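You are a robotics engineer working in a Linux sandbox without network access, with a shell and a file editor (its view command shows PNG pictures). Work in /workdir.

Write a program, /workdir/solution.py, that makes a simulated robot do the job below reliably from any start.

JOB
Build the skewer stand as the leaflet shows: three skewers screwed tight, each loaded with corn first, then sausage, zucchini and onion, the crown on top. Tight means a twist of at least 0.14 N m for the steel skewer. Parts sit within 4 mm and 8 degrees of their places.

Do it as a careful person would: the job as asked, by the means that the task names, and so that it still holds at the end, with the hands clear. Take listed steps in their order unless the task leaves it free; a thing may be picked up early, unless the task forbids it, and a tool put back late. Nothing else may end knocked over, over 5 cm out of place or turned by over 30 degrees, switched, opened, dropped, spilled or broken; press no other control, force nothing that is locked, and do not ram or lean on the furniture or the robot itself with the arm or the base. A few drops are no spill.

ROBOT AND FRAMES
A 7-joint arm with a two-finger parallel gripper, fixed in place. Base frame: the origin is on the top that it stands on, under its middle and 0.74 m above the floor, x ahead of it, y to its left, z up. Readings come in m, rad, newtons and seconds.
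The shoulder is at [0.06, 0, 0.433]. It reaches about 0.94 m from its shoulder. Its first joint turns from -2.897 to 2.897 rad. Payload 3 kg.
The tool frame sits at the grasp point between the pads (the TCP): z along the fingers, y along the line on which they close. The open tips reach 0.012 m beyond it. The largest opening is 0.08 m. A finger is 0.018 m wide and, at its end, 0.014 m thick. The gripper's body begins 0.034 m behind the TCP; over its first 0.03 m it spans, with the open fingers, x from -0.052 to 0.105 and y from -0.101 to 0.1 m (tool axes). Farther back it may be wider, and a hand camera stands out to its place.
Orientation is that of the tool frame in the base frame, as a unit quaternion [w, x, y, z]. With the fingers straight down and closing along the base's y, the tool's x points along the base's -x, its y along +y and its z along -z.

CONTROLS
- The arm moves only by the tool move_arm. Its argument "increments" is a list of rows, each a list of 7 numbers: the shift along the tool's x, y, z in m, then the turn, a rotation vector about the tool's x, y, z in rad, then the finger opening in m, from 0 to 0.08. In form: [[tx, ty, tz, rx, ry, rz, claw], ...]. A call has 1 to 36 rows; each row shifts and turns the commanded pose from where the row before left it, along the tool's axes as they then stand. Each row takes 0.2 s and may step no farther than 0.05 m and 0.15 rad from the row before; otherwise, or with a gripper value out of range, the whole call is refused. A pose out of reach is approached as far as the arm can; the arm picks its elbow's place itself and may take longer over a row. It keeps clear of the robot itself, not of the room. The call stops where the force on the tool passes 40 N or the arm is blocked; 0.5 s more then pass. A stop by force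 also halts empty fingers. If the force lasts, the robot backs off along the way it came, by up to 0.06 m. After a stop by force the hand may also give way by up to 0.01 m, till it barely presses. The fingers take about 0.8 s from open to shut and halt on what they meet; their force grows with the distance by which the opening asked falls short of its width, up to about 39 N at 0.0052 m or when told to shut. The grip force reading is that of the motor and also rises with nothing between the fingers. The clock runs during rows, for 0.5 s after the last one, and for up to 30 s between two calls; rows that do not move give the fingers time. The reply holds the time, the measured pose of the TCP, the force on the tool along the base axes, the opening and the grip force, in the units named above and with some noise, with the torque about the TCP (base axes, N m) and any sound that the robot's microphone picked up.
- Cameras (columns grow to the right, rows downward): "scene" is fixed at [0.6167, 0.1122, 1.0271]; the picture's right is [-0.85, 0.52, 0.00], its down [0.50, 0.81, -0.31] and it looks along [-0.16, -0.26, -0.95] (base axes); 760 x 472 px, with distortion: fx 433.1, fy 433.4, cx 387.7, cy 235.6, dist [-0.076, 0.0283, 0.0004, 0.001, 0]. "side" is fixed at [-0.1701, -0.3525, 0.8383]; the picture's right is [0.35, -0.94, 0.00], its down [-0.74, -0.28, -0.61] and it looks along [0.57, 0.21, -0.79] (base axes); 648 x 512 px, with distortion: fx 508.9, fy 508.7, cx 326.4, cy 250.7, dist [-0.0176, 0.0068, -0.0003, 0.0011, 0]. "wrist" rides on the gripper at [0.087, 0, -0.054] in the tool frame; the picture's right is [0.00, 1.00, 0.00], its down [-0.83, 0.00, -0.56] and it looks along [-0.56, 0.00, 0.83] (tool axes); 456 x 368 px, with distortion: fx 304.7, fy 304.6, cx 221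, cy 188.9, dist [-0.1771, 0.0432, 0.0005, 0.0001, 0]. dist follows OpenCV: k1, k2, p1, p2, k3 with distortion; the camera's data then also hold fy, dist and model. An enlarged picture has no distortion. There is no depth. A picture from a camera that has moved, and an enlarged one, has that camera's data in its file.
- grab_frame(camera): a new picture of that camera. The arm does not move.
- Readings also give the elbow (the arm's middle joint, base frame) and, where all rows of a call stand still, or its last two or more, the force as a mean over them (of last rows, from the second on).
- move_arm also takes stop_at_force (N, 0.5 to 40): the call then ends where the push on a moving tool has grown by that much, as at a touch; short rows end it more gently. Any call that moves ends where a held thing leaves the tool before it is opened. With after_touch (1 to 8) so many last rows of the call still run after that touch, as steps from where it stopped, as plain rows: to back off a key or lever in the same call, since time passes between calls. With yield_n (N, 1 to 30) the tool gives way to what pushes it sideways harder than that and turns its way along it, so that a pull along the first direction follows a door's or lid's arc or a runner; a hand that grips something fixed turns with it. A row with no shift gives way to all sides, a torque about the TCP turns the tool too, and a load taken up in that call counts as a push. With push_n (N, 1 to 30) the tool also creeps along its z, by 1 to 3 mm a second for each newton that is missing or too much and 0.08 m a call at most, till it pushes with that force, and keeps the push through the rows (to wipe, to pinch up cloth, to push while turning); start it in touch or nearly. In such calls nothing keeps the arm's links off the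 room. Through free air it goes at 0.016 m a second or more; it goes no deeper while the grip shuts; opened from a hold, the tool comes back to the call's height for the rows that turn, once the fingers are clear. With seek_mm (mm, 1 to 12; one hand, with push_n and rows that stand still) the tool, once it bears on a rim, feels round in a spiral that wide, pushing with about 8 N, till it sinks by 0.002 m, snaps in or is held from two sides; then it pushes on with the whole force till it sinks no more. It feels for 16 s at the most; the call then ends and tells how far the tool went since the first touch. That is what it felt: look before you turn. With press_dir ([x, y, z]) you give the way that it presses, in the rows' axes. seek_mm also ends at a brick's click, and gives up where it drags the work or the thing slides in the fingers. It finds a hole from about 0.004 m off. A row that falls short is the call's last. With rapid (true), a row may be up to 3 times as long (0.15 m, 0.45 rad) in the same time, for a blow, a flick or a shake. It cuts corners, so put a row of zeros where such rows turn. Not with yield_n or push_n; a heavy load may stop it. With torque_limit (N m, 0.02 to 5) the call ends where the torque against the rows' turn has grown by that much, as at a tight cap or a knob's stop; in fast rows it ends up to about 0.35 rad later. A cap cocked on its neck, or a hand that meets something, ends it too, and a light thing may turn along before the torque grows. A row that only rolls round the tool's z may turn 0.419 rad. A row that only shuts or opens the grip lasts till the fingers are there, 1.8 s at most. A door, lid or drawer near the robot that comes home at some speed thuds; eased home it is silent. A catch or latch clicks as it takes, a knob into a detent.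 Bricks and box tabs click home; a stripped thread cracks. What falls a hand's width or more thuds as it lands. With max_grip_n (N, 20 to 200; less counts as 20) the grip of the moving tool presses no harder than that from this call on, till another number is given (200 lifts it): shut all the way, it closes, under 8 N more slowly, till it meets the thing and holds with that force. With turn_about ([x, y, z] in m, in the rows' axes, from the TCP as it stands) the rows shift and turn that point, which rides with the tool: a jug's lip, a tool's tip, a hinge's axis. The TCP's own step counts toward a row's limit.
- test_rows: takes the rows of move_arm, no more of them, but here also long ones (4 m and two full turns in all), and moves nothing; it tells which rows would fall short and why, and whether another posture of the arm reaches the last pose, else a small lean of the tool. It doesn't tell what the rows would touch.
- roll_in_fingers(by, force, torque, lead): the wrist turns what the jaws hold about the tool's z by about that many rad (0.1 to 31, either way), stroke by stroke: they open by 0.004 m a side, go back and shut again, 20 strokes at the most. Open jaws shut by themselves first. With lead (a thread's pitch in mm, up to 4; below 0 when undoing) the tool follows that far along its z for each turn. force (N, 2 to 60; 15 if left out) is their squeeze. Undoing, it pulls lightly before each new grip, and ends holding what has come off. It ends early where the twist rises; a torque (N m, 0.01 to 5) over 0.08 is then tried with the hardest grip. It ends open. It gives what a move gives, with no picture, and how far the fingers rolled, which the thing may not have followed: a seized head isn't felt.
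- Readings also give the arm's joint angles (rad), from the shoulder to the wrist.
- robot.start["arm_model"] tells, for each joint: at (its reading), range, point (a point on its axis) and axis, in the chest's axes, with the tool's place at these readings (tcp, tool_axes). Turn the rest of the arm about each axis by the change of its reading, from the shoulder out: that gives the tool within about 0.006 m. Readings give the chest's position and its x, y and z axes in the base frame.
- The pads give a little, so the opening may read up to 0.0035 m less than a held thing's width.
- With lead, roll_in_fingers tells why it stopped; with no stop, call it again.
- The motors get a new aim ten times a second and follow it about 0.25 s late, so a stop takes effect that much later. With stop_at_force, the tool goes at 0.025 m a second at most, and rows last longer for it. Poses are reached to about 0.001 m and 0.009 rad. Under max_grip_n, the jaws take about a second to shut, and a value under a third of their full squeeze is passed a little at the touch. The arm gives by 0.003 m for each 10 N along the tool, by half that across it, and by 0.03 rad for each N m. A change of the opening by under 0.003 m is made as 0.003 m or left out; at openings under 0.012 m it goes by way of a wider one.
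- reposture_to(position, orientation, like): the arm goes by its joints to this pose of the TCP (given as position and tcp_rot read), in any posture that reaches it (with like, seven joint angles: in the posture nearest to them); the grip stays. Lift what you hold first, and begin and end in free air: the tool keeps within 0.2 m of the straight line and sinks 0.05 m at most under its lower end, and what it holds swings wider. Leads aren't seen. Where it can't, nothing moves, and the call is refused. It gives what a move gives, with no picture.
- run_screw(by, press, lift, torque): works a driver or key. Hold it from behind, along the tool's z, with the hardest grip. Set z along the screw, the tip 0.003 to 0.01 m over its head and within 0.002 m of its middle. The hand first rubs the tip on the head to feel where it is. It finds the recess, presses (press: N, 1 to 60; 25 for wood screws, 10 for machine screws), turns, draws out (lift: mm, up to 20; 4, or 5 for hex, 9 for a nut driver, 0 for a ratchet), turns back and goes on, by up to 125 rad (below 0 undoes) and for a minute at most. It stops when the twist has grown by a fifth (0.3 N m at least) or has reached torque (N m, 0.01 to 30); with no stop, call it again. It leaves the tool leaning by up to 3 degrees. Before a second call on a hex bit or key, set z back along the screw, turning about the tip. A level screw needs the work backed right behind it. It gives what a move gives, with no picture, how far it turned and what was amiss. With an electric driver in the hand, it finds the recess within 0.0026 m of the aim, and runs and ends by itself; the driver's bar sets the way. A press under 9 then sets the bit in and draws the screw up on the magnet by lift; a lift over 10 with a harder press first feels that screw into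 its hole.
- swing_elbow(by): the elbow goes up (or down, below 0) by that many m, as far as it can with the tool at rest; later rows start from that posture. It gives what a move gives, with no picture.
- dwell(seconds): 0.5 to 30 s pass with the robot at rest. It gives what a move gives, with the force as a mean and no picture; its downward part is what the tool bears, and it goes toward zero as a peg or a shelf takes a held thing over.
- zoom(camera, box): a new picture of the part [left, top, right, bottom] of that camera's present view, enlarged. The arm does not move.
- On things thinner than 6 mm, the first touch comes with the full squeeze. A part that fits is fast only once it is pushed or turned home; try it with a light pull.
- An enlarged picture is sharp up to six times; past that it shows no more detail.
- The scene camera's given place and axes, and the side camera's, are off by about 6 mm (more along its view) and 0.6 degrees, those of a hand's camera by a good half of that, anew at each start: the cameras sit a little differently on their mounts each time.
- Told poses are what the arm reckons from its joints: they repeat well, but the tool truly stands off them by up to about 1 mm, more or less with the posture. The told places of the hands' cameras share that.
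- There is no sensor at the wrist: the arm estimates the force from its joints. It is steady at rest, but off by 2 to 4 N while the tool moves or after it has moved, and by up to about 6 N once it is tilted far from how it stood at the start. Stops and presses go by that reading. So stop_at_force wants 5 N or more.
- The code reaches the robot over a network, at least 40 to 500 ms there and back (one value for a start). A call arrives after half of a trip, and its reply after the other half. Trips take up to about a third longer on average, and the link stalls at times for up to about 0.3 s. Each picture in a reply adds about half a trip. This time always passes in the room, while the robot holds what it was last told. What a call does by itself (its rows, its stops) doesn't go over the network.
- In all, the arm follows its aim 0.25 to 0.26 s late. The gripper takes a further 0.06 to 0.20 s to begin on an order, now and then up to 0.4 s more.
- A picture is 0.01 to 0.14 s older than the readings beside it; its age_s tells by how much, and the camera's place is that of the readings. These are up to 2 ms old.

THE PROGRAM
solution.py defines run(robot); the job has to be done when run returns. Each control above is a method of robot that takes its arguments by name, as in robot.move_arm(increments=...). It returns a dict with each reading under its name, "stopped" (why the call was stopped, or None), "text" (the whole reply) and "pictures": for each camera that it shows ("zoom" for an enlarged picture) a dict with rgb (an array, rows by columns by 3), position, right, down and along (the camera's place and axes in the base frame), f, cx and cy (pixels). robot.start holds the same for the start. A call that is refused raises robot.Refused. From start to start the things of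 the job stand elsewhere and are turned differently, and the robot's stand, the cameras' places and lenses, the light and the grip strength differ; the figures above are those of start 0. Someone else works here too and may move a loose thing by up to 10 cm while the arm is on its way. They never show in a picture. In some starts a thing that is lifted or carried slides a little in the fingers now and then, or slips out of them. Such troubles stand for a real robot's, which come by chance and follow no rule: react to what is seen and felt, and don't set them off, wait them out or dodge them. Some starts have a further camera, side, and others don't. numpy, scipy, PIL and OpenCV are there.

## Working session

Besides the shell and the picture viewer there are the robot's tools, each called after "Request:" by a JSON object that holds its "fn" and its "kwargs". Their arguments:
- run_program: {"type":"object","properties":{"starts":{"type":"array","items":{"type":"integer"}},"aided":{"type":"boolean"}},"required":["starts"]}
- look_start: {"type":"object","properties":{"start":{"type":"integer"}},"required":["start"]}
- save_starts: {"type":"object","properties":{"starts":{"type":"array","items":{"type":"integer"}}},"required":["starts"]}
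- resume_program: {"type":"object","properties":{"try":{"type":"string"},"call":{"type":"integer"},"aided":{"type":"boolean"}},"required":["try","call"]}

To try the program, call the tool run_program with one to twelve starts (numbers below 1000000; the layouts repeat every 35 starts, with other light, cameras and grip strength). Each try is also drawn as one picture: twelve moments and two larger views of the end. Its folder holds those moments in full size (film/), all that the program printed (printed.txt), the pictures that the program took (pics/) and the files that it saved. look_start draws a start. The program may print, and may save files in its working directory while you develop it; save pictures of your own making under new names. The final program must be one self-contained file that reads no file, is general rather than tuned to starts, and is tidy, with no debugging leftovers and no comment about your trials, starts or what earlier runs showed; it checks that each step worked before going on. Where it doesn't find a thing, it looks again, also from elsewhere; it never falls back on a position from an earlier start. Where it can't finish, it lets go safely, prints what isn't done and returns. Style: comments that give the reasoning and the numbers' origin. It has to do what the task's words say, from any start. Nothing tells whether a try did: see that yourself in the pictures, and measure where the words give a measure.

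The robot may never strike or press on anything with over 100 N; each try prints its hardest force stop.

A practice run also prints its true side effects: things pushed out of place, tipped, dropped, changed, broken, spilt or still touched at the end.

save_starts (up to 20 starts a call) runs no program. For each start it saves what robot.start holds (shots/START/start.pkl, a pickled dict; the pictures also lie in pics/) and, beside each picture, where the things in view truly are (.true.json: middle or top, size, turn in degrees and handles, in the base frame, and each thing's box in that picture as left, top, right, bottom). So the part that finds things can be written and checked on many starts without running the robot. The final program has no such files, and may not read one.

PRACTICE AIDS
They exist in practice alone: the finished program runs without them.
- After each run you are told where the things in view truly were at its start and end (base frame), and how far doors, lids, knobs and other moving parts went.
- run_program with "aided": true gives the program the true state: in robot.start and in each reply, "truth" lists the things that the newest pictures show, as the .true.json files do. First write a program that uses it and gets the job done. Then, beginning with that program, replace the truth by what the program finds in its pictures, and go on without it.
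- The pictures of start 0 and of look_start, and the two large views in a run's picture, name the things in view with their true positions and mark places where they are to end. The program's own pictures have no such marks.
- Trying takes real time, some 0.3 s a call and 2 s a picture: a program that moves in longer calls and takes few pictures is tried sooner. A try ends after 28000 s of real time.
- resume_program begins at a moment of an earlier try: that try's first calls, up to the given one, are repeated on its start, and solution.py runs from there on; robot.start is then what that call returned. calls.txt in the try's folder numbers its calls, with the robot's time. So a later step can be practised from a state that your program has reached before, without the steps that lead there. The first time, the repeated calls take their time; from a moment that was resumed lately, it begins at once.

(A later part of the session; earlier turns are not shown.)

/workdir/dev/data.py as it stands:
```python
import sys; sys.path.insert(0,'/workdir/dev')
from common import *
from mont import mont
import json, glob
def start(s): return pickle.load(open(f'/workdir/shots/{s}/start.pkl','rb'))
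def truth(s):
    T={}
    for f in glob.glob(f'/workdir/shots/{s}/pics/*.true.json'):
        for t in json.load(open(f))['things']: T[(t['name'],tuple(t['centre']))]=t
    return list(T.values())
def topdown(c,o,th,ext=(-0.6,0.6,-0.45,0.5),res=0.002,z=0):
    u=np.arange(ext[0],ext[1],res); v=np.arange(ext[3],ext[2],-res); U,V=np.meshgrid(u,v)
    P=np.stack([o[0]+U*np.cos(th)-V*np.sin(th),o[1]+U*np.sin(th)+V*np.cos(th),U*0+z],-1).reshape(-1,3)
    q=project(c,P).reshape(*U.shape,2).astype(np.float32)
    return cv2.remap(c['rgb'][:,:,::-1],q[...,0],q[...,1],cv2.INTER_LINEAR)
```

```bash
cd /workdir && cat src/g_arm.py src/i_scout.py
```

```text
# ---------------------------------------------------------------------------- the arm

FINGERS_DOWN = pose(turn=np.diag([-1.0, 1.0, -1.0]))
TOUCH = 6.0  # N; the force reading wanders by up to 4 N in motion


def bearing(point):
    return heading(point - SHOULDER)


def hand_pose(position, twist, pitch=0.0):
    """Fingers down; with a pitch above 0 the hand leans away from its camera."""
    position = np.asarray(position, float)
    return pose(position, (bearing(position) + twist) * UP) @ FINGERS_DOWN @ pose(turn=(0, pitch, 0))


def polar(tool):
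    """A tool pose as bearing, radius, height, twist and lean (two numbers)."""
    position, turn = tool[:3, 3], (tool @ FINGERS_DOWN)[:3, :3]
    _, _, z, w = Rotation.from_matrix(turn).as_quat()
    yaw = 2 * np.arctan2(z, w)
    lean = rotation_vector(pose(turn=-yaw * UP)[:3, :3] @ turn)
    twist = wrap(yaw - bearing(position) - TWIST_MIDDLE) + TWIST_MIDDLE
    return np.array([bearing(position), apart(position, SHOULDER), position[2], twist, *lean[:2]])


def from_polar(numbers):
    angle, radius, height, twist, *lean = numbers
    position = SHOULDER * [1, 1, 0] + radius * level(angle) + height * UP
    return pose(position, (angle + twist) * UP) @ pose(turn=(*lean, 0)) @ FINGERS_DOWN


def arc(start, end):
    """Poses from one to another, round the shoulder and within the last joint's range."""
    a, b = polar(start), polar(end)
    change = b - a
    length = np.linalg.norm([change[0] * max(a[1], b[1]), change[1], change[2]])
    angle = abs(change[0] + change[3]) + np.linalg.norm(change[4:])
    count = int(np.ceil(max(length / 0.045, angle / 0.135, 1e-9)))
    return [from_polar(a + change * k / count) for k in range(1, count + 1)]


def straight(start, end):
    shift, turn = end[:3, 3] - start[:3, 3], rotation_vector(end @ inverse(start))
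    count = int(np.ceil(max(np.linalg.norm(shift) / 0.049, np.linalg.norm(turn) / 0.148, 1e-9)))
    return [pose(start[:3, 3] + shift * k / count, pose(turn=turn * k / count)[:3, :3] @ start[:3, :3])
            for k in range(1, count + 1)]


class Arm:
    """Moves are worked out from the measured pose, so that errors do not add up."""

    def __init__(self, robot):
        self.robot, self.reading = robot, robot.start
        self.opening = min(robot.start["opening"], 0.08)

    @property
    def tool(self):
        w, x, y, z = self.reading["tcp_rot"]
        return pose(self.reading["position"], Rotation.from_quat([x, y, z, w]).as_matrix())

    def rows(self, poses, start=None, openings=None):
        """The robot rounds each row to four decimals, so each row makes up for those before it."""
        reached, rows = self.tool if start is None else start, []
        for goal, opening in zip(poses, openings or repeat(self.opening)):
            step = inverse(reached) @ goal
            row = np.r_[step[:3, 3], rotation_vector(step), opening].round(4)
            reached = reached @ pose(row[:3], row[3:6])
            rows.append(row.tolist())
        return rows

    def send(self, rows, **options):
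        """Run rows; returns whether they ran to their end."""
        for first in range(0, len(rows), 36):
            self.reading = self.robot.move_arm(increments=rows[first:first + 36], **options)
            if self.reading["stopped"]:
                return False
        return True

    def still(self, count):
        return [[0.0] * 6 + [float(self.opening)]] * count

    def follow(self, poses, rest=0, **options):
        """Go through these poses in steps that a row allows, then stand for some rows."""
        steps = [step for a, b in zip([self.tool, *poses], poses) for step in straight(a, b)]
        return self.send(self.rows(steps) + self.still(rest), **options)

    def steer(self, point, target, steps):
        """Sink by 0.001 at a time, bringing a point of the tool over a target.

        The joints stick and slip by about 0.001 of the tool's way, so corrections at rest
        only hunt to and fro. In steady small steps the arm follows to 0.0002.
        """
        for count in range(steps):
            off = (target - place(self.tool, point)) * [1, 1, 0]
            if count and np.linalg.norm(off) < 0.0003:
                break
            self.follow([shifted(self.tool, (0.7 if count else 1) * off - 0.001 * UP)])

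    def sink(self, depth, gently=0.0):
        """Go straight down till something is touched; over the first part in steps of 0.001."""
        stops = [*np.arange(0.001, min(gently, depth), 0.001), depth]
        return self.follow([shifted(self.tool, -stop * UP) for stop in stops], stop_at_force=TOUCH)

    def grip(self, opening, **options):
        self.opening = opening
        self.send(self.still(1), **options)

    def reaches(self, poses):
        """Ask the robot whether it can follow these poses."""
        picks = np.unique(np.linspace(0, len(poses) - 1, 36).astype(int))
        reply = self.robot.test_rows(increments=self.rows([poses[k] for k in picks]))
        return "every row is in reach" in reply["text"]

    @property
    def winding(self):
        """How far the upper arm's two turning joints have run against each other."""
        return abs(self.reading["joint angles"][2])

    def lift_elbow(self):
        """The arm picks its elbow's place itself, but the plans reckon with an elbow that is up.

        Once the upper arm is wound by nearly a quarter turn, lifting would wind it further.
        """
        out = unit(Posture(self.tool[None]).wrist[0] - SHOULDER)
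        left, elbow = unit(np.cross(UP, out)), self.reading["elbow"] - SHOULDER
        if abs(np.arctan2(elbow @ left, elbow @ np.cross(out, left))) > 0.2 and self.winding < 1.4:
            self.reading = self.robot.swing_elbow(by=0.1)

    def swing_to(self, goal):
        """Go by the joints into the posture with the elbow straight above the forearm.

        On long sweeps by rows the elbow drifts aside, towards the post of the robot's stand.
        """
        x, y, z, w = map(float, Rotation.from_matrix(goal[:3, :3]).as_quat())
        angle, radius, _, twist, _, _ = map(float, polar(goal))
        lean = 3 * (radius - 0.52)  # the upper arm's, by the arm's model
        self.reading = self.robot.reposture_to(
            position=[float(value) for value in goal[:3, 3]], orientation=[w, x, y, z],
            like=[angle, lean, 0.0, 2.3, 0.0, 1.2, -twist])
        self.send(self.still(1))


# ---------------------------------------------------------------------------- finding things


# How far the hand camera may sit from its told place, by the robot's description.
SEAT_DOUBT = np.array([0.003, 0.003, 0.007, 0.006, 0.006, 0.006])


class Setback(Exception):
    """A step went wrong in a way that another try may mend."""


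class Scout:
    """Finds the room, the pan and the parts, and keeps track of them."""

    def __init__(self, robot):
        self.robot, self.arm, self.camera = robot, Arm(robot), Camera(robot.start)
        self.layout, self.held, self.surveyed = None, None, False
        self.way_out = []  # poses from the present work up to where the hand may travel
        self.mirages = []  # places where the fingers found nothing of a part that seemed to lie there

    def look(self):
        picture = self.robot.grab_frame(camera="wrist")["pictures"]["wrist"]
        return View(picture, self.camera, self.arm.reading["opening"])

    def move(self, poses, **options):
        if not self.arm.follow(list(poses), **options):
            if self.layout:
                self.layout.bumps.append(self.arm.tool)
            raise Setback(self.arm.reading["stopped"])

    def travel(self, goal):
        route = self.layout.route(self.arm.tool, goal, self.arm.reading["opening"], self.held)
        if route.gap < LEAST:
            raise Setback("there is no clear way")
        self.move(route.path, rest=2)
        self.arm.lift_elbow()

    def withdraw(self):
        """Go up by the way that was planned, from its nearest pose on."""
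        way, self.way_out = list(self.way_out), []
        if way:
            nearest = np.argmin([np.linalg.norm(tool[:3, 3] - self.arm.tool[:3, 3]) for tool in way])
            self.move(way[min(nearest + 1, len(way) - 1):])

    def unwind(self):
        """Turn a wound upper arm back, high up and with the hand empty.

        Where the robot finds no way to, it does farther out, where that arm stands upright.
        """
        angle, _, _, twist, _, _ = polar(self.arm.tool)
        for radius in (0.4, 0.53):
            goal = from_polar([angle, radius, 0.36, np.clip(twist, -0.5, 1.0), 0, 0])
            if self.arm.winding > 1.0 and not self.held and self.layout.gaps(goal[None, None], 0.08)[0] > ENOUGH:
                self.travel(goal)
                with suppress(self.robot.Refused):
                    self.arm.swing_to(goal)

    def survey(self):
        """Look all round from high up, where nothing stands, then closer where needed."""
        self.camera = Camera(self.robot.start)
        angle, _, _, twist, _, _ = polar(self.arm.tool)
        self.move(arc(self.arm.tool, from_polar([angle, 0.36, 0.42, twist, 0, 0])))
        views = []
        for angle in np.linspace(1, -1, 7) * np.copysign(TURN / 4, angle):
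            self.arm.swing_to(hand_pose(SHOULDER * [1, 1, 0] + 0.35 * level(angle) + 0.48 * UP, 0, 0.33))
            views.append(self.look())
        self.camera.wood = wood_colour(views)
        self.layout = Layout(find_room(views))
        self.find_pan(views)
        around = self.circle_pan(HOVER)
        self.fit_pan(around, SEAT_DOUBT)
        views += around
        self.layout.room = find_room(views)
        for view in views:
            self.notice(view)
        list(self.search(NEEDED))
        self.fit_pan(around + self.circle_pan(0.1), SEAT_DOUBT)
        self.camera.doubt, self.surveyed = 0.002, True

    def looks_at(self, points):
        """A view of each of these places that can be seen, and each from somewhere else."""
        eyes = []
        for point in points:
            tool = self.layout.vantage(point, eyes)
            self.unwind()
            if tool is not None and self.layout.route(self.arm.tool, tool, 0.08, self.held).gap > LEAST:
                self.travel(tool)
                view = self.look()
                eyes.append(view.eye)
                yield view

    def looks_round(self, first=()):
        """Views of some places and then of the whole table, twice over. Each covers about 0.4 by 0.5."""
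        room = self.layout.room
        grid = place(room.corner, list(product((0.15, 0.4, 0.65), (0.15, 0.45, 0.72), [0.0])))
        start = first[0] if first else room.corner[:3, 3]
        return self.looks_at([*first, *sorted(grid[room.distance(grid) > 0], key=partial(apart, start))] * 2)

    def find_pan(self, views):
        room = self.layout.room
        for batch in chain([views], ([view] for view in self.looks_round())):
            found = [one for view in batch for one in spot(view, "pan", *view.footprint(), least=0.4)
                     if room.shows(view.eye, one.pose[:3, 3], 0.05)]
            if found:
                self.layout.pan = max(found, key=lambda one: one.score).pose
                return
        raise Setback("the pan is nowhere to be seen")

    def circle_pan(self, height, count=4, hidden=True):
        """Views of the pan from up to four sides; the arm cannot hold the hand upright nearer than 0.33."""
        middle = self.layout.pan[:3, 3]
        middle = middle + max(0, 0.33 - apart(middle, SHOULDER)) * level(bearing(middle))
        twists = sorted((-1.0, 0.3, 1.6, 2.9), key=lambda twist: abs(twist - polar(self.arm.tool)[3]))[:count]
        views = []
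        for twist in sorted(twists, reverse=bool(polar(self.arm.tool)[3] > np.mean(twists))):
            top = max(height, HOVER)
            path = descents(hand_pose(middle + height * UP, twist)[None], top - height)
            if self.layout.gaps(path, 0.08, self.held)[0] > ENOUGH:
                self.travel(path[0, -1])
                self.way_out = path[0]
                self.move(path[0, :1], rest=2)
                views.append(self.hide_known(self.look()) if hidden else self.look())
                self.withdraw()
        return views

    def fit_pan(self, views, seat_doubt=np.zeros(6)):
        """Measure the pan in several views. The camera's true seat is the one with which they agree."""
        if not views:
            raise Setback("the hand cannot get over the pan")
        pan = self.layout.pan
        for doubt, reach, share in ((0.004, 0.015, 1), (0.0013, 0.003, 0.6)):
            pan, support, _ = fit(pan_shape, pan, views, (doubt, doubt, 0, 0, 0, 10 * doubt), reach, share * seat_doubt)
        if support < 0.65:
            raise Setback("the pan is not where it was")
        self.layout.pan = pan

    def follow_pan(self, moved=False):
        """The pan is loose: measure it anew after work on it, and search for it if it has gone."""
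        height = HOVER + (GRIPS[self.held.kind][0] if self.held else 0)
        if not moved:
            views = self.circle_pan(height, 2)
            with suppress(Setback):
                return self.fit_pan(views)
        self.find_pan([self.look()])
        return self.fit_pan(self.circle_pan(height))

    def watch_pan(self, view):
        """The hand must not go down beside a stand that someone has moved."""
        middle = self.layout.pan[:3, 3]
        if any(apart(one.pose[:3, 3], middle) > 0.015 for one in spot(view, "pan", middle, 0.22, least=0.5)[:1]):
            raise Setback("the pan is not where it was")

    def hide_known(self, view, also=()):
        """Leave what stands on the pan, what the hand holds and some other parts out of a view."""
        held = [Part(self.held.kind, view.tool @ self.held.pose)] if self.held else []
        for part in [*self.layout.built(), *held, *also]:
            hide_part(view, part.kind, part.pose)
        return view

    def plain_sight(self, view, part):
        """Whether a view must show a part, if that is where it is thought to be."""
        top = place(part.pose, top_of(part.kind) * UP)
        return (view.tones(circle(0.028, 0, 12, top)).seen.all() and unit(view.eye - top) @ part.pose[:3, 2] > 0.75
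                and self.layout.room.in_line(view.eye, top))

    def plausible(self, view, kind, top):
        """Whether a loose part can be where a view shows the like of its top."""
        room = self.layout.room
        ring = any(apart(top, crown.spot) < STUD_CIRCLE + 0.008 for crown in self.sure_of("crown"))
        if kind == "skewer" and (ring or not room.shows_steel(top)):  # the crown's rings look like a foot
            return False
        return room.shows(view.eye, top) and apart(top, self.layout.pan[:3, 3]) > PAN_RADIUS

    def notice(self, view):
        """Bring the list of loose parts up to date with a view; a near one counts more than a far one."""
        layout = self.layout
        self.hide_known(view)
        # The corn's pale core looks like a zucchini, so corn goes first where two kinds are seen in one place.
        found = sorted(((one.score + (kind == "corn"), kind, one) for kind in NEEDED
                        for one in spot(view, kind, *view.footprint())), key=lambda entry: -entry[0])
        confirmed = []
        for _, kind, one in found:
            top = place(one.pose, top_of(kind) * UP)
            if not self.plausible(view, kind, top) or any(apart(top, other.spot) < 0.02 for other in confirmed):
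                continue
            there = [old for old in layout.loose if apart(old.spot, top) < 0.02]
            if kind == "zucchini" and any(old.kind == "corn" for old in there):
                confirmed += [old for old in there if old.kind == "corn"]
                continue
            part = next((old for old in there if old.kind == kind), None)
            if part is None:
                part = Part(kind, one.pose, 0.0)
                layout.loose.append(part)
            distance = np.linalg.norm(view.eye - top)
            if distance < part.seen_from or (distance < 0.4 and apart(part.spot, top) > 0.008):
                part.pose, part.seen_from = layout.room.rests(kind, one.pose)[0], distance
            gain = 1.5 * (one.score - 0.3) * ramp(distance, 1.1, 0.4)
            for other in {part, *there}:
                other.belief = min(1.0, other.belief + (gain if other is part else -gain))
            confirmed.append(part)
        for part in layout.loose:
            if part not in confirmed and self.plain_sight(view, part):
                part.belief -= 0.6 * ramp(np.linalg.norm(view.eye - part.spot), 0.7, 0.35)
        layout.loose = [part for part in layout.loose if part.belief > 0]

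    def sure_of(self, kind):
        return [part for part in self.layout.loose if part.kind == kind and part.belief >= SURE and part.misses < 2]

    def knows(self, wanted):
        return all(len(self.sure_of(kind)) >= count for kind, count in wanted.items())

    def search(self, wanted, first=()):
        """Look round till so many loose parts of each kind are known; yields the views."""
        doubtful = [part.spot for part in self.layout.likely() if part.kind in wanted and part.belief < SURE]
        views = self.looks_round([*first, *doubtful])
        while not self.knows(wanted) and (view := next(views, None)):
            self.notice(view)
            yield view

    def search_fallen(self, kind, count, first):
        """Search till so many loose parts of a kind are known, or till one is found that is down; returns that one.

        The search may take such a one for upright, so all that it newly finds is examined too.
        """
        cleared = [part.spot for part in self.sure_of(kind)] + self.mirages
        for view in self.search({kind: count}, first):
            known = [part for part in self.layout.loose if part.belief >= SURE]
            fresh = [part.spot + top_of(kind) / 2 * UP for part in self.sure_of(kind)]
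            for middle in [] if kind == "crown" else fresh + spot_askew(self.hide_known(view, known), kind, self.layout.room):
                if all(apart(middle, other) > 0.03 for other in cleared):
                    cleared.append(middle)
                    if fallen := self.examine(kind, middle):
                        return fallen
        return None

    def examine(self, kind, middle):
        """The part of this kind that three views show about here, if it is down or has dropped into the pan."""
        views = list(self.looks_at([middle] * 3))
        for view in views:
            self.notice(view)
        here = [part for part in self.sure_of(kind) if apart(part.spot, middle) < 0.03]
        others = [part for part in self.layout.loose if part.belief >= SURE and part not in here]
        views = [self.hide_known(view, others) for view in views]
        if len(views) < 2:
            return None
        found = fit_askew(kind, middle, views, self.layout.room)
        # Real ones match by 0.8 or more, but bright edges can match a skewer's thin rod by 0.75.
        real = found.support > (0.7 if kind in FOODS else 0.78) and found.count > 35
        if kind == "skewer":
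            standing = fit(skewer_shape, pose((*middle[:2], 0.008)), views, (0.007, 0.007, 0.008, 0, 0, 0), 0.02)
            found, real = (standing, True) if standing.support > 0.7 and standing.count > 90 else (found, real)
        if real and here and tilt(found.pose) < 0.35:  # propped on the board's edge, a slice leans by 0.25
            return None
        self.layout.loose = [part for part in self.layout.loose if part not in here]
        return Part(kind, found.pose) if real else None

    def locate(self, part, views):
        """Measure a part's pose exactly; returns whether the last view bears it out."""
        lean, yaw = 0.08 * (part.kind in FOODS), 0.05 * (part.kind == "crown")
        rise = 0.002 * (part.kind in FOODS)
        top = pose(place(part.pose, top_of(part.kind) * UP), part.pose[:3, :3])
        guesses = self.layout.room.rests(part.kind, top) + [part.pose]
        found = max((fit(SHAPES[part.kind], guess, views, (0.003, 0.003, rise, lean, lean, yaw), 0.01)
                     for guess in guesses), key=lambda one: one.support)
        if tilt(found.pose) < 0.07:
            flat = self.layout.room.flat(found.pose)
            found = fit(SHAPES[part.kind], flat, views, (0.0015, 0.0015, 0, 0, 0, yaw / 4), 0.003)
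        last = fit(SHAPES[part.kind], found.pose, views[-1:], np.zeros(6), 0.0)
        if last.support < 0.33 or last.count < 24:
            return False
        part.pose, part.seen_from = found.pose, 0.0
        return True

    def in_place(self, part):
        """Whether a part on the stand is seen within 0.004 of its place, from here or from another side."""
        def seen(view):
            found = fit(SHAPES[part.kind], part.pose, [view], (0.0006, 0.0006, 0.004, 0.02, 0.02, 0), 0.004)
            return found.support > 0.6 and found.count >= 24 and abs(found.pose - part.pose)[2, 3] < 0.004
        return seen(self.look()) or any(map(seen, self.circle_pan(HOVER + 0.03, hidden=False)))

    def locate_pan(self, view):
        """Measure the pan anew in a view taken from where the hand is about to work."""
        self.hide_known(view)
        found = likelier(*(fit(pan_shape, self.layout.pan, [view], (doubt, doubt, 0, 0, 0, turn), 3 * doubt)
                           for doubt, turn in ((0.001, 0.005), (0.003, 0.03))))
        if found.count >= 40 and found.support < 0.6:
            raise Setback("the pan is not where it was")
        if found.count >= 40:
            self.layout.pan = found.pose
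```

```bash
cd /workdir && cat dev/t124.py && cat dev/t113.py | head -60 && cat dev/trace.py && cat dev/lib.py
```

```text
from t113 import *
import time
for tag,lay,kind,P in fallen_cases():
    like=hand_pose(P[:3,3]+0.3*UP,0); t=time.time(); plans=lay.plan_pick_up(Part('skewer',P),like); t=time.time()-t
    print(tag,P[:3,3].round(3),'tilt %.0f'%np.degrees(tilt(P)),'t %.1f'%t,[('gap %.0f'%(p.gap*1e3),'lean %.2f'%(np.pi-tilt(p.path[0])),'later %.2f'%(np.pi-tilt(p.work)),'h %.3f'%place(inverse(P),p.path[0][:3,3])[2]) for p in plans[:1]])
for s,m in ((113,(0.278,0.293,0.017)),(114,(0.304,-0.38,0.008)),(115,(0.295,-0.292,0.008)),(116,(0.34,-0.291,0.017))):
    b=Replay(f'069_start{s}').builder(207 if s==114 else 120); P=pose(m); t=time.time(); plans=b.layout.plan_pick_up(Part('skewer',P),hand_pose(P[:3,3]+0.3*UP,0))
    print(s,'t %.1f'%(time.time()-t),[('gap %.0f'%(p.gap*1e3),'lean %.2f'%(np.pi-tilt(p.path[0])),'later %.2f'%(np.pi-tilt(p.work)),'h %.3f'%place(inverse(P),p.path[0][:3,3])[2]) for p in plans[:1]])
from t111 import *
def layout_of(st):
    L=Layout(Room(*st['room']),st['pan']); L.order=st['order']; L.stacks=[list(x) for x in st['stacks']]; L.loose=[Part(*p) for p in st['loose']]; return L
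def fallen_cases(pat='069_*'):
    for f in sorted(glob.glob(f'/workdir/runs/{pat}/fallen.pkl')):
        for k,(st,kind,P) in enumerate(pickle.load(open(f,'rb'))):
            L=layout_of(st); L.loose=[p for p in L.loose if apart(p.spot,P[:3,3])>0.03]; yield f.split('/')[-2]+':%d'%k,L,kind,P
def sketch(L,P,tag):
    im=np.full((330,330,3),255,np.uint8); c=P[:2,3]; q=lambda p:((np.asarray(p)[...,:2]-c)*(1,-1)*500+165)
    dots(im,q(L.points()),col=(0,0,0)); dots(im,q(place(P,part_points('skewer'))),col=(0,0,255)); r=L.room
    for b in (r.card,r.plate,r.board): dots(im,q(b.rim(0.004)),col=(200,100,0))
    dots(im,q(place(r.frames[0],line(LEAFLET[0],LEAFLET[1],0.003))),col=(0,160,0)); dots(im,q(SHOULDER[None]),col=(0,160,0),r=4)
    for p in L.likely():
        if p.kind=='skewer': dots(im,q(p.spot[None]),col=(255,0,255),r=3)
    cv2.putText(im,tag,(3,14),0,0.45,(0,0,0)); return im
if __name__=='__main__':
    I=[]
    for tag,lay,kind,P in fallen_cases():
        like=hand_pose(P[:3,3]+0.3*UP,0); plans=lay.plan_pick_up(Part('skewer',P),like)
        a=round(max([p.gap for p in plans],default=-1)*1e3)
        b=anygrip(lay,P,(0.05,0.075,0.1),0.02); c=anygrip(lay,P,(0.009,),0.045); d=anygrip(lay,P,(0.03,0.125),0.02); e=anygrip(lay,P,(0.05,0.075,0.1),0.02,joints=False)
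        print(tag,P[:3,3].round(3),'tilt %.0f'%np.degrees(tilt(P)),'direct',a,'rod',b,'foot',c,'ends',d,'nojoints',e)
        if a<0: I.append(sketch(lay,P,tag))
    show(I,4,330)
# dev only: prints what the job does, and the truth beside it when aided
import time as _time, traceback as _tb, pickle
np.set_printoptions(precision=4,suppress=True,linewidth=200)
_KIND={'corn wheel':'corn','sausage slice':'sausage','zucchini slice':'zucchini','onion slice':'onion','steel skewer':'skewer','skewer crown':'crown','skewer pan':'pan'}
class _Spy:
    def __init__(s,r): s.r=r; s.start=r.start; s.Refused=r.Refused; s.n=0; s.t=0; s.truth=r.start.get('truth')
    def __getattr__(s,name):
        f=getattr(s.r,name)
        def g(**k):
            s.n+=1; o=f(**k); s.t=o.get('time',s.t)
            if o.get('truth'): s.truth=o['truth']
            _CALLS.append((s.n,s.t,name,*[o.get(k) for k in ('position','tcp_rot','joint angles','wrist_force','wrist_torque','opening','stopped','truth')]))
            heard=[l for l in o['text'].split('\n') if l.startswith('heard')]
            if o.get('stopped') or heard: _say(s,'  !',(o.get('stopped') or '').split(';')[0].replace('the force on the tool changed by as much as was asked','touch')[:150],*heard,'z',o['position'][2],'F',o['wrist_force'])
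            return o
        return g
_OUT=open('trace.txt','w'); _CALLS=[]
def _say(r,*a): print('%d/%.0f'%(r.n,r.t),*a,file=_OUT,flush=True)
def print(*a,_p=print,**k):
    _p(*a,**k)
    if 'file' not in k: _p('>>',*a,file=_OUT,flush=True)
def _near(r,kind,p):
    c=[t for t in (r.truth or []) if _KIND.get(t['name'])==kind]
    if not c: return ''
    t=min(c,key=lambda t:np.linalg.norm(np.array(t['centre'])-p)); return 'true-est %s tilt %s'%(((np.array(t['centre'])-p)*1e3).round(1),t['tilt'])
def _mid(kind,P): return place(P,(0.0105,0,0.017) if kind=='crown' else (0,0,(FOODS[kind].height if kind in FOODS else 0.156)/2))
def _wrap(cls,name,after,before=None):
    f=getattr(cls,name)
    def g(self,*a,**k):
        if before: before(self,*a,**k)
        o=f(self,*a,**k)
        if after: after(self,o,*a,**k)
        return o
    setattr(cls,name,g)
_VIEWS=[]
def _looked(s,v): (_VIEWS.append((s.robot.n,v.opening,dict(position=v.told[:3,3],right=v.told[:3,0],down=v.told[:3,1],along=v.told[:3,2]))),_keep(s))
_wrap(Scout,'look',_looked)
def _state(s):
    L=s.layout
    return dict(error=s.camera.error,wood=s.camera.wood,seat=s.camera.seat,room=(L.room.corner,*L.room.frames),pan=L.pan,order=L.order,stacks=[list(x) for x in L.stacks],loose=[(p.kind,p.pose,p.belief) for p in L.loose],held=s.held and (s.held.kind,s.held.pose,s.in_sight))
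_STATES={}
def _keep(s):
    if s.layout: _STATES[s.robot.n]=_state(s)
def _surveyed(s,o):
    _say(s.robot,'surveyed; seat',(s.camera.error[:3,3]*1e3).round(1),'pan',s.layout.pan[:2,3],_near(s.robot,'pan',place(s.layout.pan,(0.0117,0,0.013))),{k:[round(float(p.belief),1) for p in s.layout.loose if p.kind==k] for k in NEEDED})
_wrap(Scout,'survey',_surveyed)
_wrap(Scout,'locate',lambda s,o,part,views:(len(views)>1 or not o) and _say(s.robot,'  locate',len(views),part.kind,o,part.spot.round(3),'tilt %.0f'%np.degrees(tilt(part.pose)),_near(s.robot,part.kind,_mid(part.kind,part.pose))))
_wrap(Handler,'close_in',lambda s,p,part,*a:_say(s.robot,'  plan gap %.0f lean %.2f r %.2f twist %.0f q3 %.2f'%(p.gap*1e3,np.pi-tilt(p.path[0]),apart(part.spot,SHOULDER),np.degrees(polar(p.path[0])[3]),s.arm.reading['joint angles'][2])))
def _cg(s,view):
    _keep(s); P=view.tool@s.held.pose; now=s.measure_held(view,s.in_sight,0.002); d=inverse(s.in_sight)@now.pose
    _say(s.robot,'  held o',s.arm.reading['opening'],'ref-est',((s.in_sight-s.held.pose)[:3,3]*1e3).round(1),'now-ref',((now.pose-s.in_sight)[:3,3]*1e3).round(1),'%.1f deg s%.2f'%(np.degrees(np.linalg.norm(rotation_vector(d))),now.support),_near(s.robot,s.held.kind,_mid(s.held.kind,P)))
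_wrap(Handler,'check_grip',None,_cg)
_wrap(Scout,'locate_pan',lambda s,o,v:apart(s._pan[:3,3],s.layout.pan[:3,3])>0.0006 and _say(s.robot,'  pan moved',((s.layout.pan-s._pan)[:2,3]*1e3).round(1),'%.2f deg'%np.degrees(rotation_vector(s.layout.pan@inverse(s._pan))[2])),lambda s,v:setattr(s,'_pan',s.layout.pan))
_wrap(Scout,'follow_pan',lambda s,o,**k:_say(s.robot,'  follow_pan',((s.layout.pan-s._pan0)[:2,3]*1e3).round(1),'%.2f deg'%np.degrees(rotation_vector(s.layout.pan@inverse(s._pan0))[2]),_near(s.robot,'pan',place(s.layout.pan,(0.0117,0,0.013)))),lambda s,**k:setattr(s,'_pan0',s.layout.pan))
def _st(a,o,point,target,n): a._aim=(point,target); a._off=(place(a.tool,point)-target)[:2]
_wrap(Arm,'steer',_st)
_wrap(Arm,'sink',lambda a,o,*x,**k:k and hasattr(a,'_off') and _say(a.robot,'  sink off',(a._off*1e3).round(1),'->',((place(a.tool,a._aim[0])-a._aim[1])[:2]*1e3).round(1),'z %.4f'%place(a.tool,a._aim[0])[2]))
_wrap(Arm,'swing_to',None,lambda a,g:a.robot.n>40 and _say(a.robot,'  reposture from',np.round(a.reading['joint angles'],2)))
for _n in ('screw_on','tighten','load','set_down'):
    _wrap(Builder,_n,None,lambda s,*a,_n=_n:(_keep(s),_say(s.robot,_n.upper(),*a)))
def _tr(s,index,*a): _say(s.robot,'  skewer',[(t['centre'][2],t['yaw'],t['tilt']) for t in (s.robot.truth or []) if t['name']=='steel skewer' and apart(t['centre'],s.layout.stud(index)[:3,3])<0.02])
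_wrap(Builder,'screw_on',lambda s,o,i:_tr(s,i)); _wrap(Builder,'tighten',lambda s,o,i:(_tr(s,i),))
_wrap(Builder,'wrench',lambda s,o,*a:_say(s.robot,'  twist %.2f'%o,_CALLS[-4][8]))
_wrap(Scout,'in_place',lambda s,o,part:_say(s.robot,'  in_place',o,'looks',sum(v[0]>s._n0 for v in _VIEWS),_near(s.robot,part.kind,_mid(part.kind,part.pose))),lambda s,p:setattr(s,'_n0',s.robot.n))
def _sw(a):
    out=unit(Posture(a.tool[None]).wrist[0]-SHOULDER); left,e=unit(np.cross(UP,out)),a.reading['elbow']-SHOULDER
    return np.arctan2(e@left,e@np.cross(out,left))
_wrap(Arm,'lift_elbow',lambda a,o:abs(a._s[0])>0.2 and _say(a.robot,'  elbow %.2f -> %.2f q3 %.2f'%(a._s[0],_sw(a),a.reading['joint angles'][2]),((a.tool-a._s[1])[:3,3]*1e3).round(1)),lambda a:setattr(a,'_s',(_sw(a),a.tool)))
_wrap(Layout,'best_pull',lambda s,o,part,like:print('pull',part.kind,o))
_wrap(Layout,'plan_draw',lambda s,o,like:o and print('draw',o[0].work,o[0].gap))
_run=run
def run(robot):
    spy=_Spy(robot); t0=_time.time()
    try: _run(spy)
    except Exception: print(_tb.format_exc())
    finally:
        _say(spy,'END real %.0f cpu %.0f'%(_time.time()-t0,_time.process_time())); pickle.dump((_STATES,_VIEWS,_CALLS),open('states.pkl','wb'))
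_wrap(Scout,'examine',lambda s,o,kind,m:_say(s.robot,'  examine',kind,m.round(3),o and (o.spot.round(3),'tilt %.0f'%np.degrees(tilt(o.pose)),_near(s.robot,kind,_mid(kind,o.pose)))))
_FALLEN=[]
def _fell(s,f): _FALLEN.append((_state(s),f.kind,f.pose)); pickle.dump(_FALLEN,open('fallen.pkl','wb'))
_wrap(Handler,'stand_up',None,_fell)
_wrap(Handler,'reach_down',lambda s,p,plans,what:'fallen' in what and _say(s.robot,'  pick up gap %.0f lean %.2f later %.2f'%(p.gap*1e3,np.pi-tilt(p.path[0]),np.pi-tilt(p.work))))
import sys, glob, pickle, json
sys.path.insert(0,'/workdir/dev')
exec(''.join(open(f).read() for f in sorted(glob.glob('/workdir/src/[a-y]_*.py'))))
from mont import mont
from data import truth
np.set_printoptions(precision=4,suppress=True,linewidth=200)
def surveys(only=None):
    out={}
    for f in sorted(glob.glob('/workdir/runs/01[34]_start*/log.pkl')):
        s=int(f.split('start')[1].split('/')[0])
        if only and s not in only: continue
        log,st=pickle.load(open(f,'rb')); cam=Camera(st)
        out[s]=[View(c,cam,0.08) for l,c,t in log]
    return out
def bgr(v,s=1,gam=0.8):
    return cv2.resize((255*(v.rgb[:,:,::-1]/255.)**gam).astype(np.uint8),None,fx=s,fy=s,interpolation=cv2.INTER_CUBIC)
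def dots(im,q,s=1,col=(0,0,255),r=0):
    for p in q: cv2.circle(im,tuple(np.round((p+0.5)*s-0.5).astype(int)),r,col,-1)
def show(L,cols,w): mont(L,'/workdir/pics/v.png',cols,w)
KIND={'corn wheel':'corn','sausage slice':'sausage','zucchini slice':'zucchini','onion slice':'onion','steel skewer':'skewer','skewer crown':'crown','skewer pan':'pan'}
def true_pose(t,room=None):
    k=KIND[t['name']]; c=np.array(t['centre']); yaw=np.radians(t['yaw'])
    if k=='pan': return pose(c*[1,1,0],(yaw-np.pi/2)*UP)@pose((-0.0117,0,0))
    if k=='crown': return pose(c-0.017*UP,(yaw+np.pi/2)*UP)@pose((-0.0105,0,0))
    P=pose(c)
    if t['tilt']>3 and room is not None and k in FOODS:
        l=place(inverse(room.frames[1]),c); d=np.r_[l[:2]-BOARD[0,:2],BOARD[1,:2]-l[:2]]; i=d.argmin()
        out=room.corner[:3,:3]@[[-1,0,0],[0,-1,0],[1,0,0],[0,1,0]][i]
        P=pose(c,np.cross(UP,out)*np.radians(t['tilt']))
    return P@pose(-(FOODS[k].height if k in FOODS else SKEWER_LENGTH)/2*UP)
def true_layout(s):
    room=Room(*pickle.load(open('/workdir/dev/rooms.pkl','rb'))[s]); T=[t for t in truth(s) if t['name'] in KIND]
    lay=Layout(room,[true_pose(t) for t in T if t['name']=='skewer pan'][0])
    lay.loose=[Part(KIND[t['name']],true_pose(t,room)) for t in T if t['name']!='skewer pan']
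    return lay
def load(run):
    d=glob.glob(f'/workdir/runs/{run}')[0]; log,st=pickle.load(open(d+'/log.pkl','rb')); cam=Camera(st)
    files=[f for f in sorted(glob.glob(d+'/pics/*_wrist.png'),key=lambda f:int(f.split('/')[-1].split('_')[0])) if '/000_' not in f]
    assert len(files)>=len(log),(len(files),len(log))
    for e,f in zip(log,files):
        e['file']=f; e['view']=View(dict(e['pic'],rgb=cv2.imread(f)[:,:,::-1]),cam,e['opening'])
    return log,st,cam
def offsets(shape,frame,v,reach=0.002):
    """rows: body xyz, along xyz, outward offset (m), clear, for the points in view"""
    E=shape(place(inverse(frame),v.eye)); tagged=[]
    p=Probe(v,shape,frame,reach); o,c=p.peaks()
    return np.c_[E[p.use,:6],o,c]
def calibrated(run,s):
    log,st,cam=load(run); lay=true_layout(s); cam.wood=wood_colour([e['view'] for e in log[:7]])
    V=[e['view'] for e in log if e['tag'].startswith('pan')]
    f=fit(pan_shape,lay.pan,V,(0.003,0.003,0,0,0,0.03),0.012,seat_doubt=(0.003,0.003,0.007,0.006,0.006,0.006))
    f=fit(pan_shape,f.pose,V,(0.001,0.001,0,0,0,0.01),0.003,seat_doubt=(0.002,0.002,0.002,0.004,0.004,0.004))
    cam.doubt=0.002
    for e in log: e['view']=View(dict(e['pic'],rgb=cv2.imread(e['file'])[:,:,::-1]),cam,e['opening'])
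    return log,cam,f.pose
def crop(v,P,size,pts=None,n=380,gam=0.7):
    q=v.pixels(P); h=size*v.focal[0]/np.linalg.norm(P-v.eye)/2; k=2*h/n
    M=np.array([[k,0,q[0]-h],[0,k,q[1]-h]]); im=cv2.warpAffine(bgr(v,1,gam),M,(n,n),flags=cv2.INTER_CUBIC|cv2.WARP_INVERSE_MAP)
    if pts is not None:
        for p in (v.pixels(pts)-q+h)/k: cv2.circle(im,tuple(np.round(p).astype(int).clip(-999,999)),1,(0,0,255),-1)
    return im
def drawn(v,shape,frame,size,z=0.012,**k): return crop(v,place(frame,(0,0,z)),size,place(frame,shape(place(inverse(frame),v.eye))[:,:3]),**k)
def quick(s):
    """the calibrated views of run 016, from the stored calibration"""
    log,st,cam=load(f'016_start{s}'); cam.error,cam.wood,pan=pickle.load(open('/workdir/dev/cal.pkl','rb'))[s]; cam.doubt=0.002
    for e in log: e['view']=View(dict(e['pic'],rgb=cv2.imread(e['file'])[:,:,::-1]),cam,e['opening'])
    return log,cam,pan
class Replay:
    """views and states of a traced run"""
    def __init__(s,run):
        s.dir=glob.glob(f'/workdir/runs/{run}')[0]; d=pickle.load(open(s.dir+'/states.pkl','rb')); s.states,s.views=d[:2]; s.calls=d[2] if len(d)>2 else None
        s.files=[f for f in sorted(glob.glob(s.dir+'/pics/*_wrist.png'),key=lambda f:int(f.split('/')[-1].split('_')[0])) if '/000_' not in f]
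    def state(s,n):
        ks=sorted(s.states); return s.states[max([k for k in ks if k<=n] or ks[:1])]
    def builder(s,n):
        st=s.state(n); b=Builder.__new__(Builder); b.camera=Camera.__new__(Camera); b.camera.__dict__.update(error=st['error'],wood=st['wood'],seat=st['seat'],doubt=0.002)
        L=b.layout=Layout(Room(*st['room']),st['pan']); L.order=st.get('order',(0,1,2)); L.stacks=[list(x) for x in st['stacks']]; L.loose=[Part(*p) for p in st['loose']]
        b.held=st['held'] and Part(*st['held'][:2]); b.in_sight=st['held'] and st['held'][2]; return b
    def view(s,n,b=None):
        b=b or s.builder(n); k=min(range(len(s.views)),key=lambda k:abs(s.views[k][0]-n)); f=s.files[k]
        j=json.load(open(f[:-4]+'.json')); j['rgb']=cv2.imread(f)[:,:,::-1]
        if len(s.views[k])>2: j.update(s.views[k][2])
        j.setdefault('f',j.get('fx')); return View(j,b.camera,s.views[k][1])
def masked(v): im=bgr(v); im[v.open==0]=im[v.open==0]//2+np.uint8([60,0,0]); return im
def true_at(R,n,room):
    """true parts at call n of an aided run (the newest truth that lists them)"""
    T=next((c[10] for c in R.calls if c[0]>=n and c[10]),None)
    return [Part(KIND[t['name']],true_pose(t,room)) for t in T or [] if t['name'] in KIND and t['name']!='skewer pan']
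def fk(s,q):
    """joint points and axes in the base frame"""
    m=pickle.load(open(f'/workdir/shots/{s}/start.pkl','rb'))['arm_model']; T=pose((0,0,0.433)); pts=[];axs=[]
    for k in range(7):
        p,a=np.array(m['point'][k]),unit(np.array(m['axis'][k])); pts.append(place(T,p)); axs.append(T[:3,:3]@a)
        T=T@pose(p,a*(q[k]-m['at'][k]))@pose(-p)
    return np.array(pts),np.array(axs),T@pose(m['tcp'],np.transpose(m['tool_axes']))
def tool_of(c): w,x,y,z=c[4]; return pose(c[3],Rotation.from_quat([x,y,z,w]).as_matrix())
```

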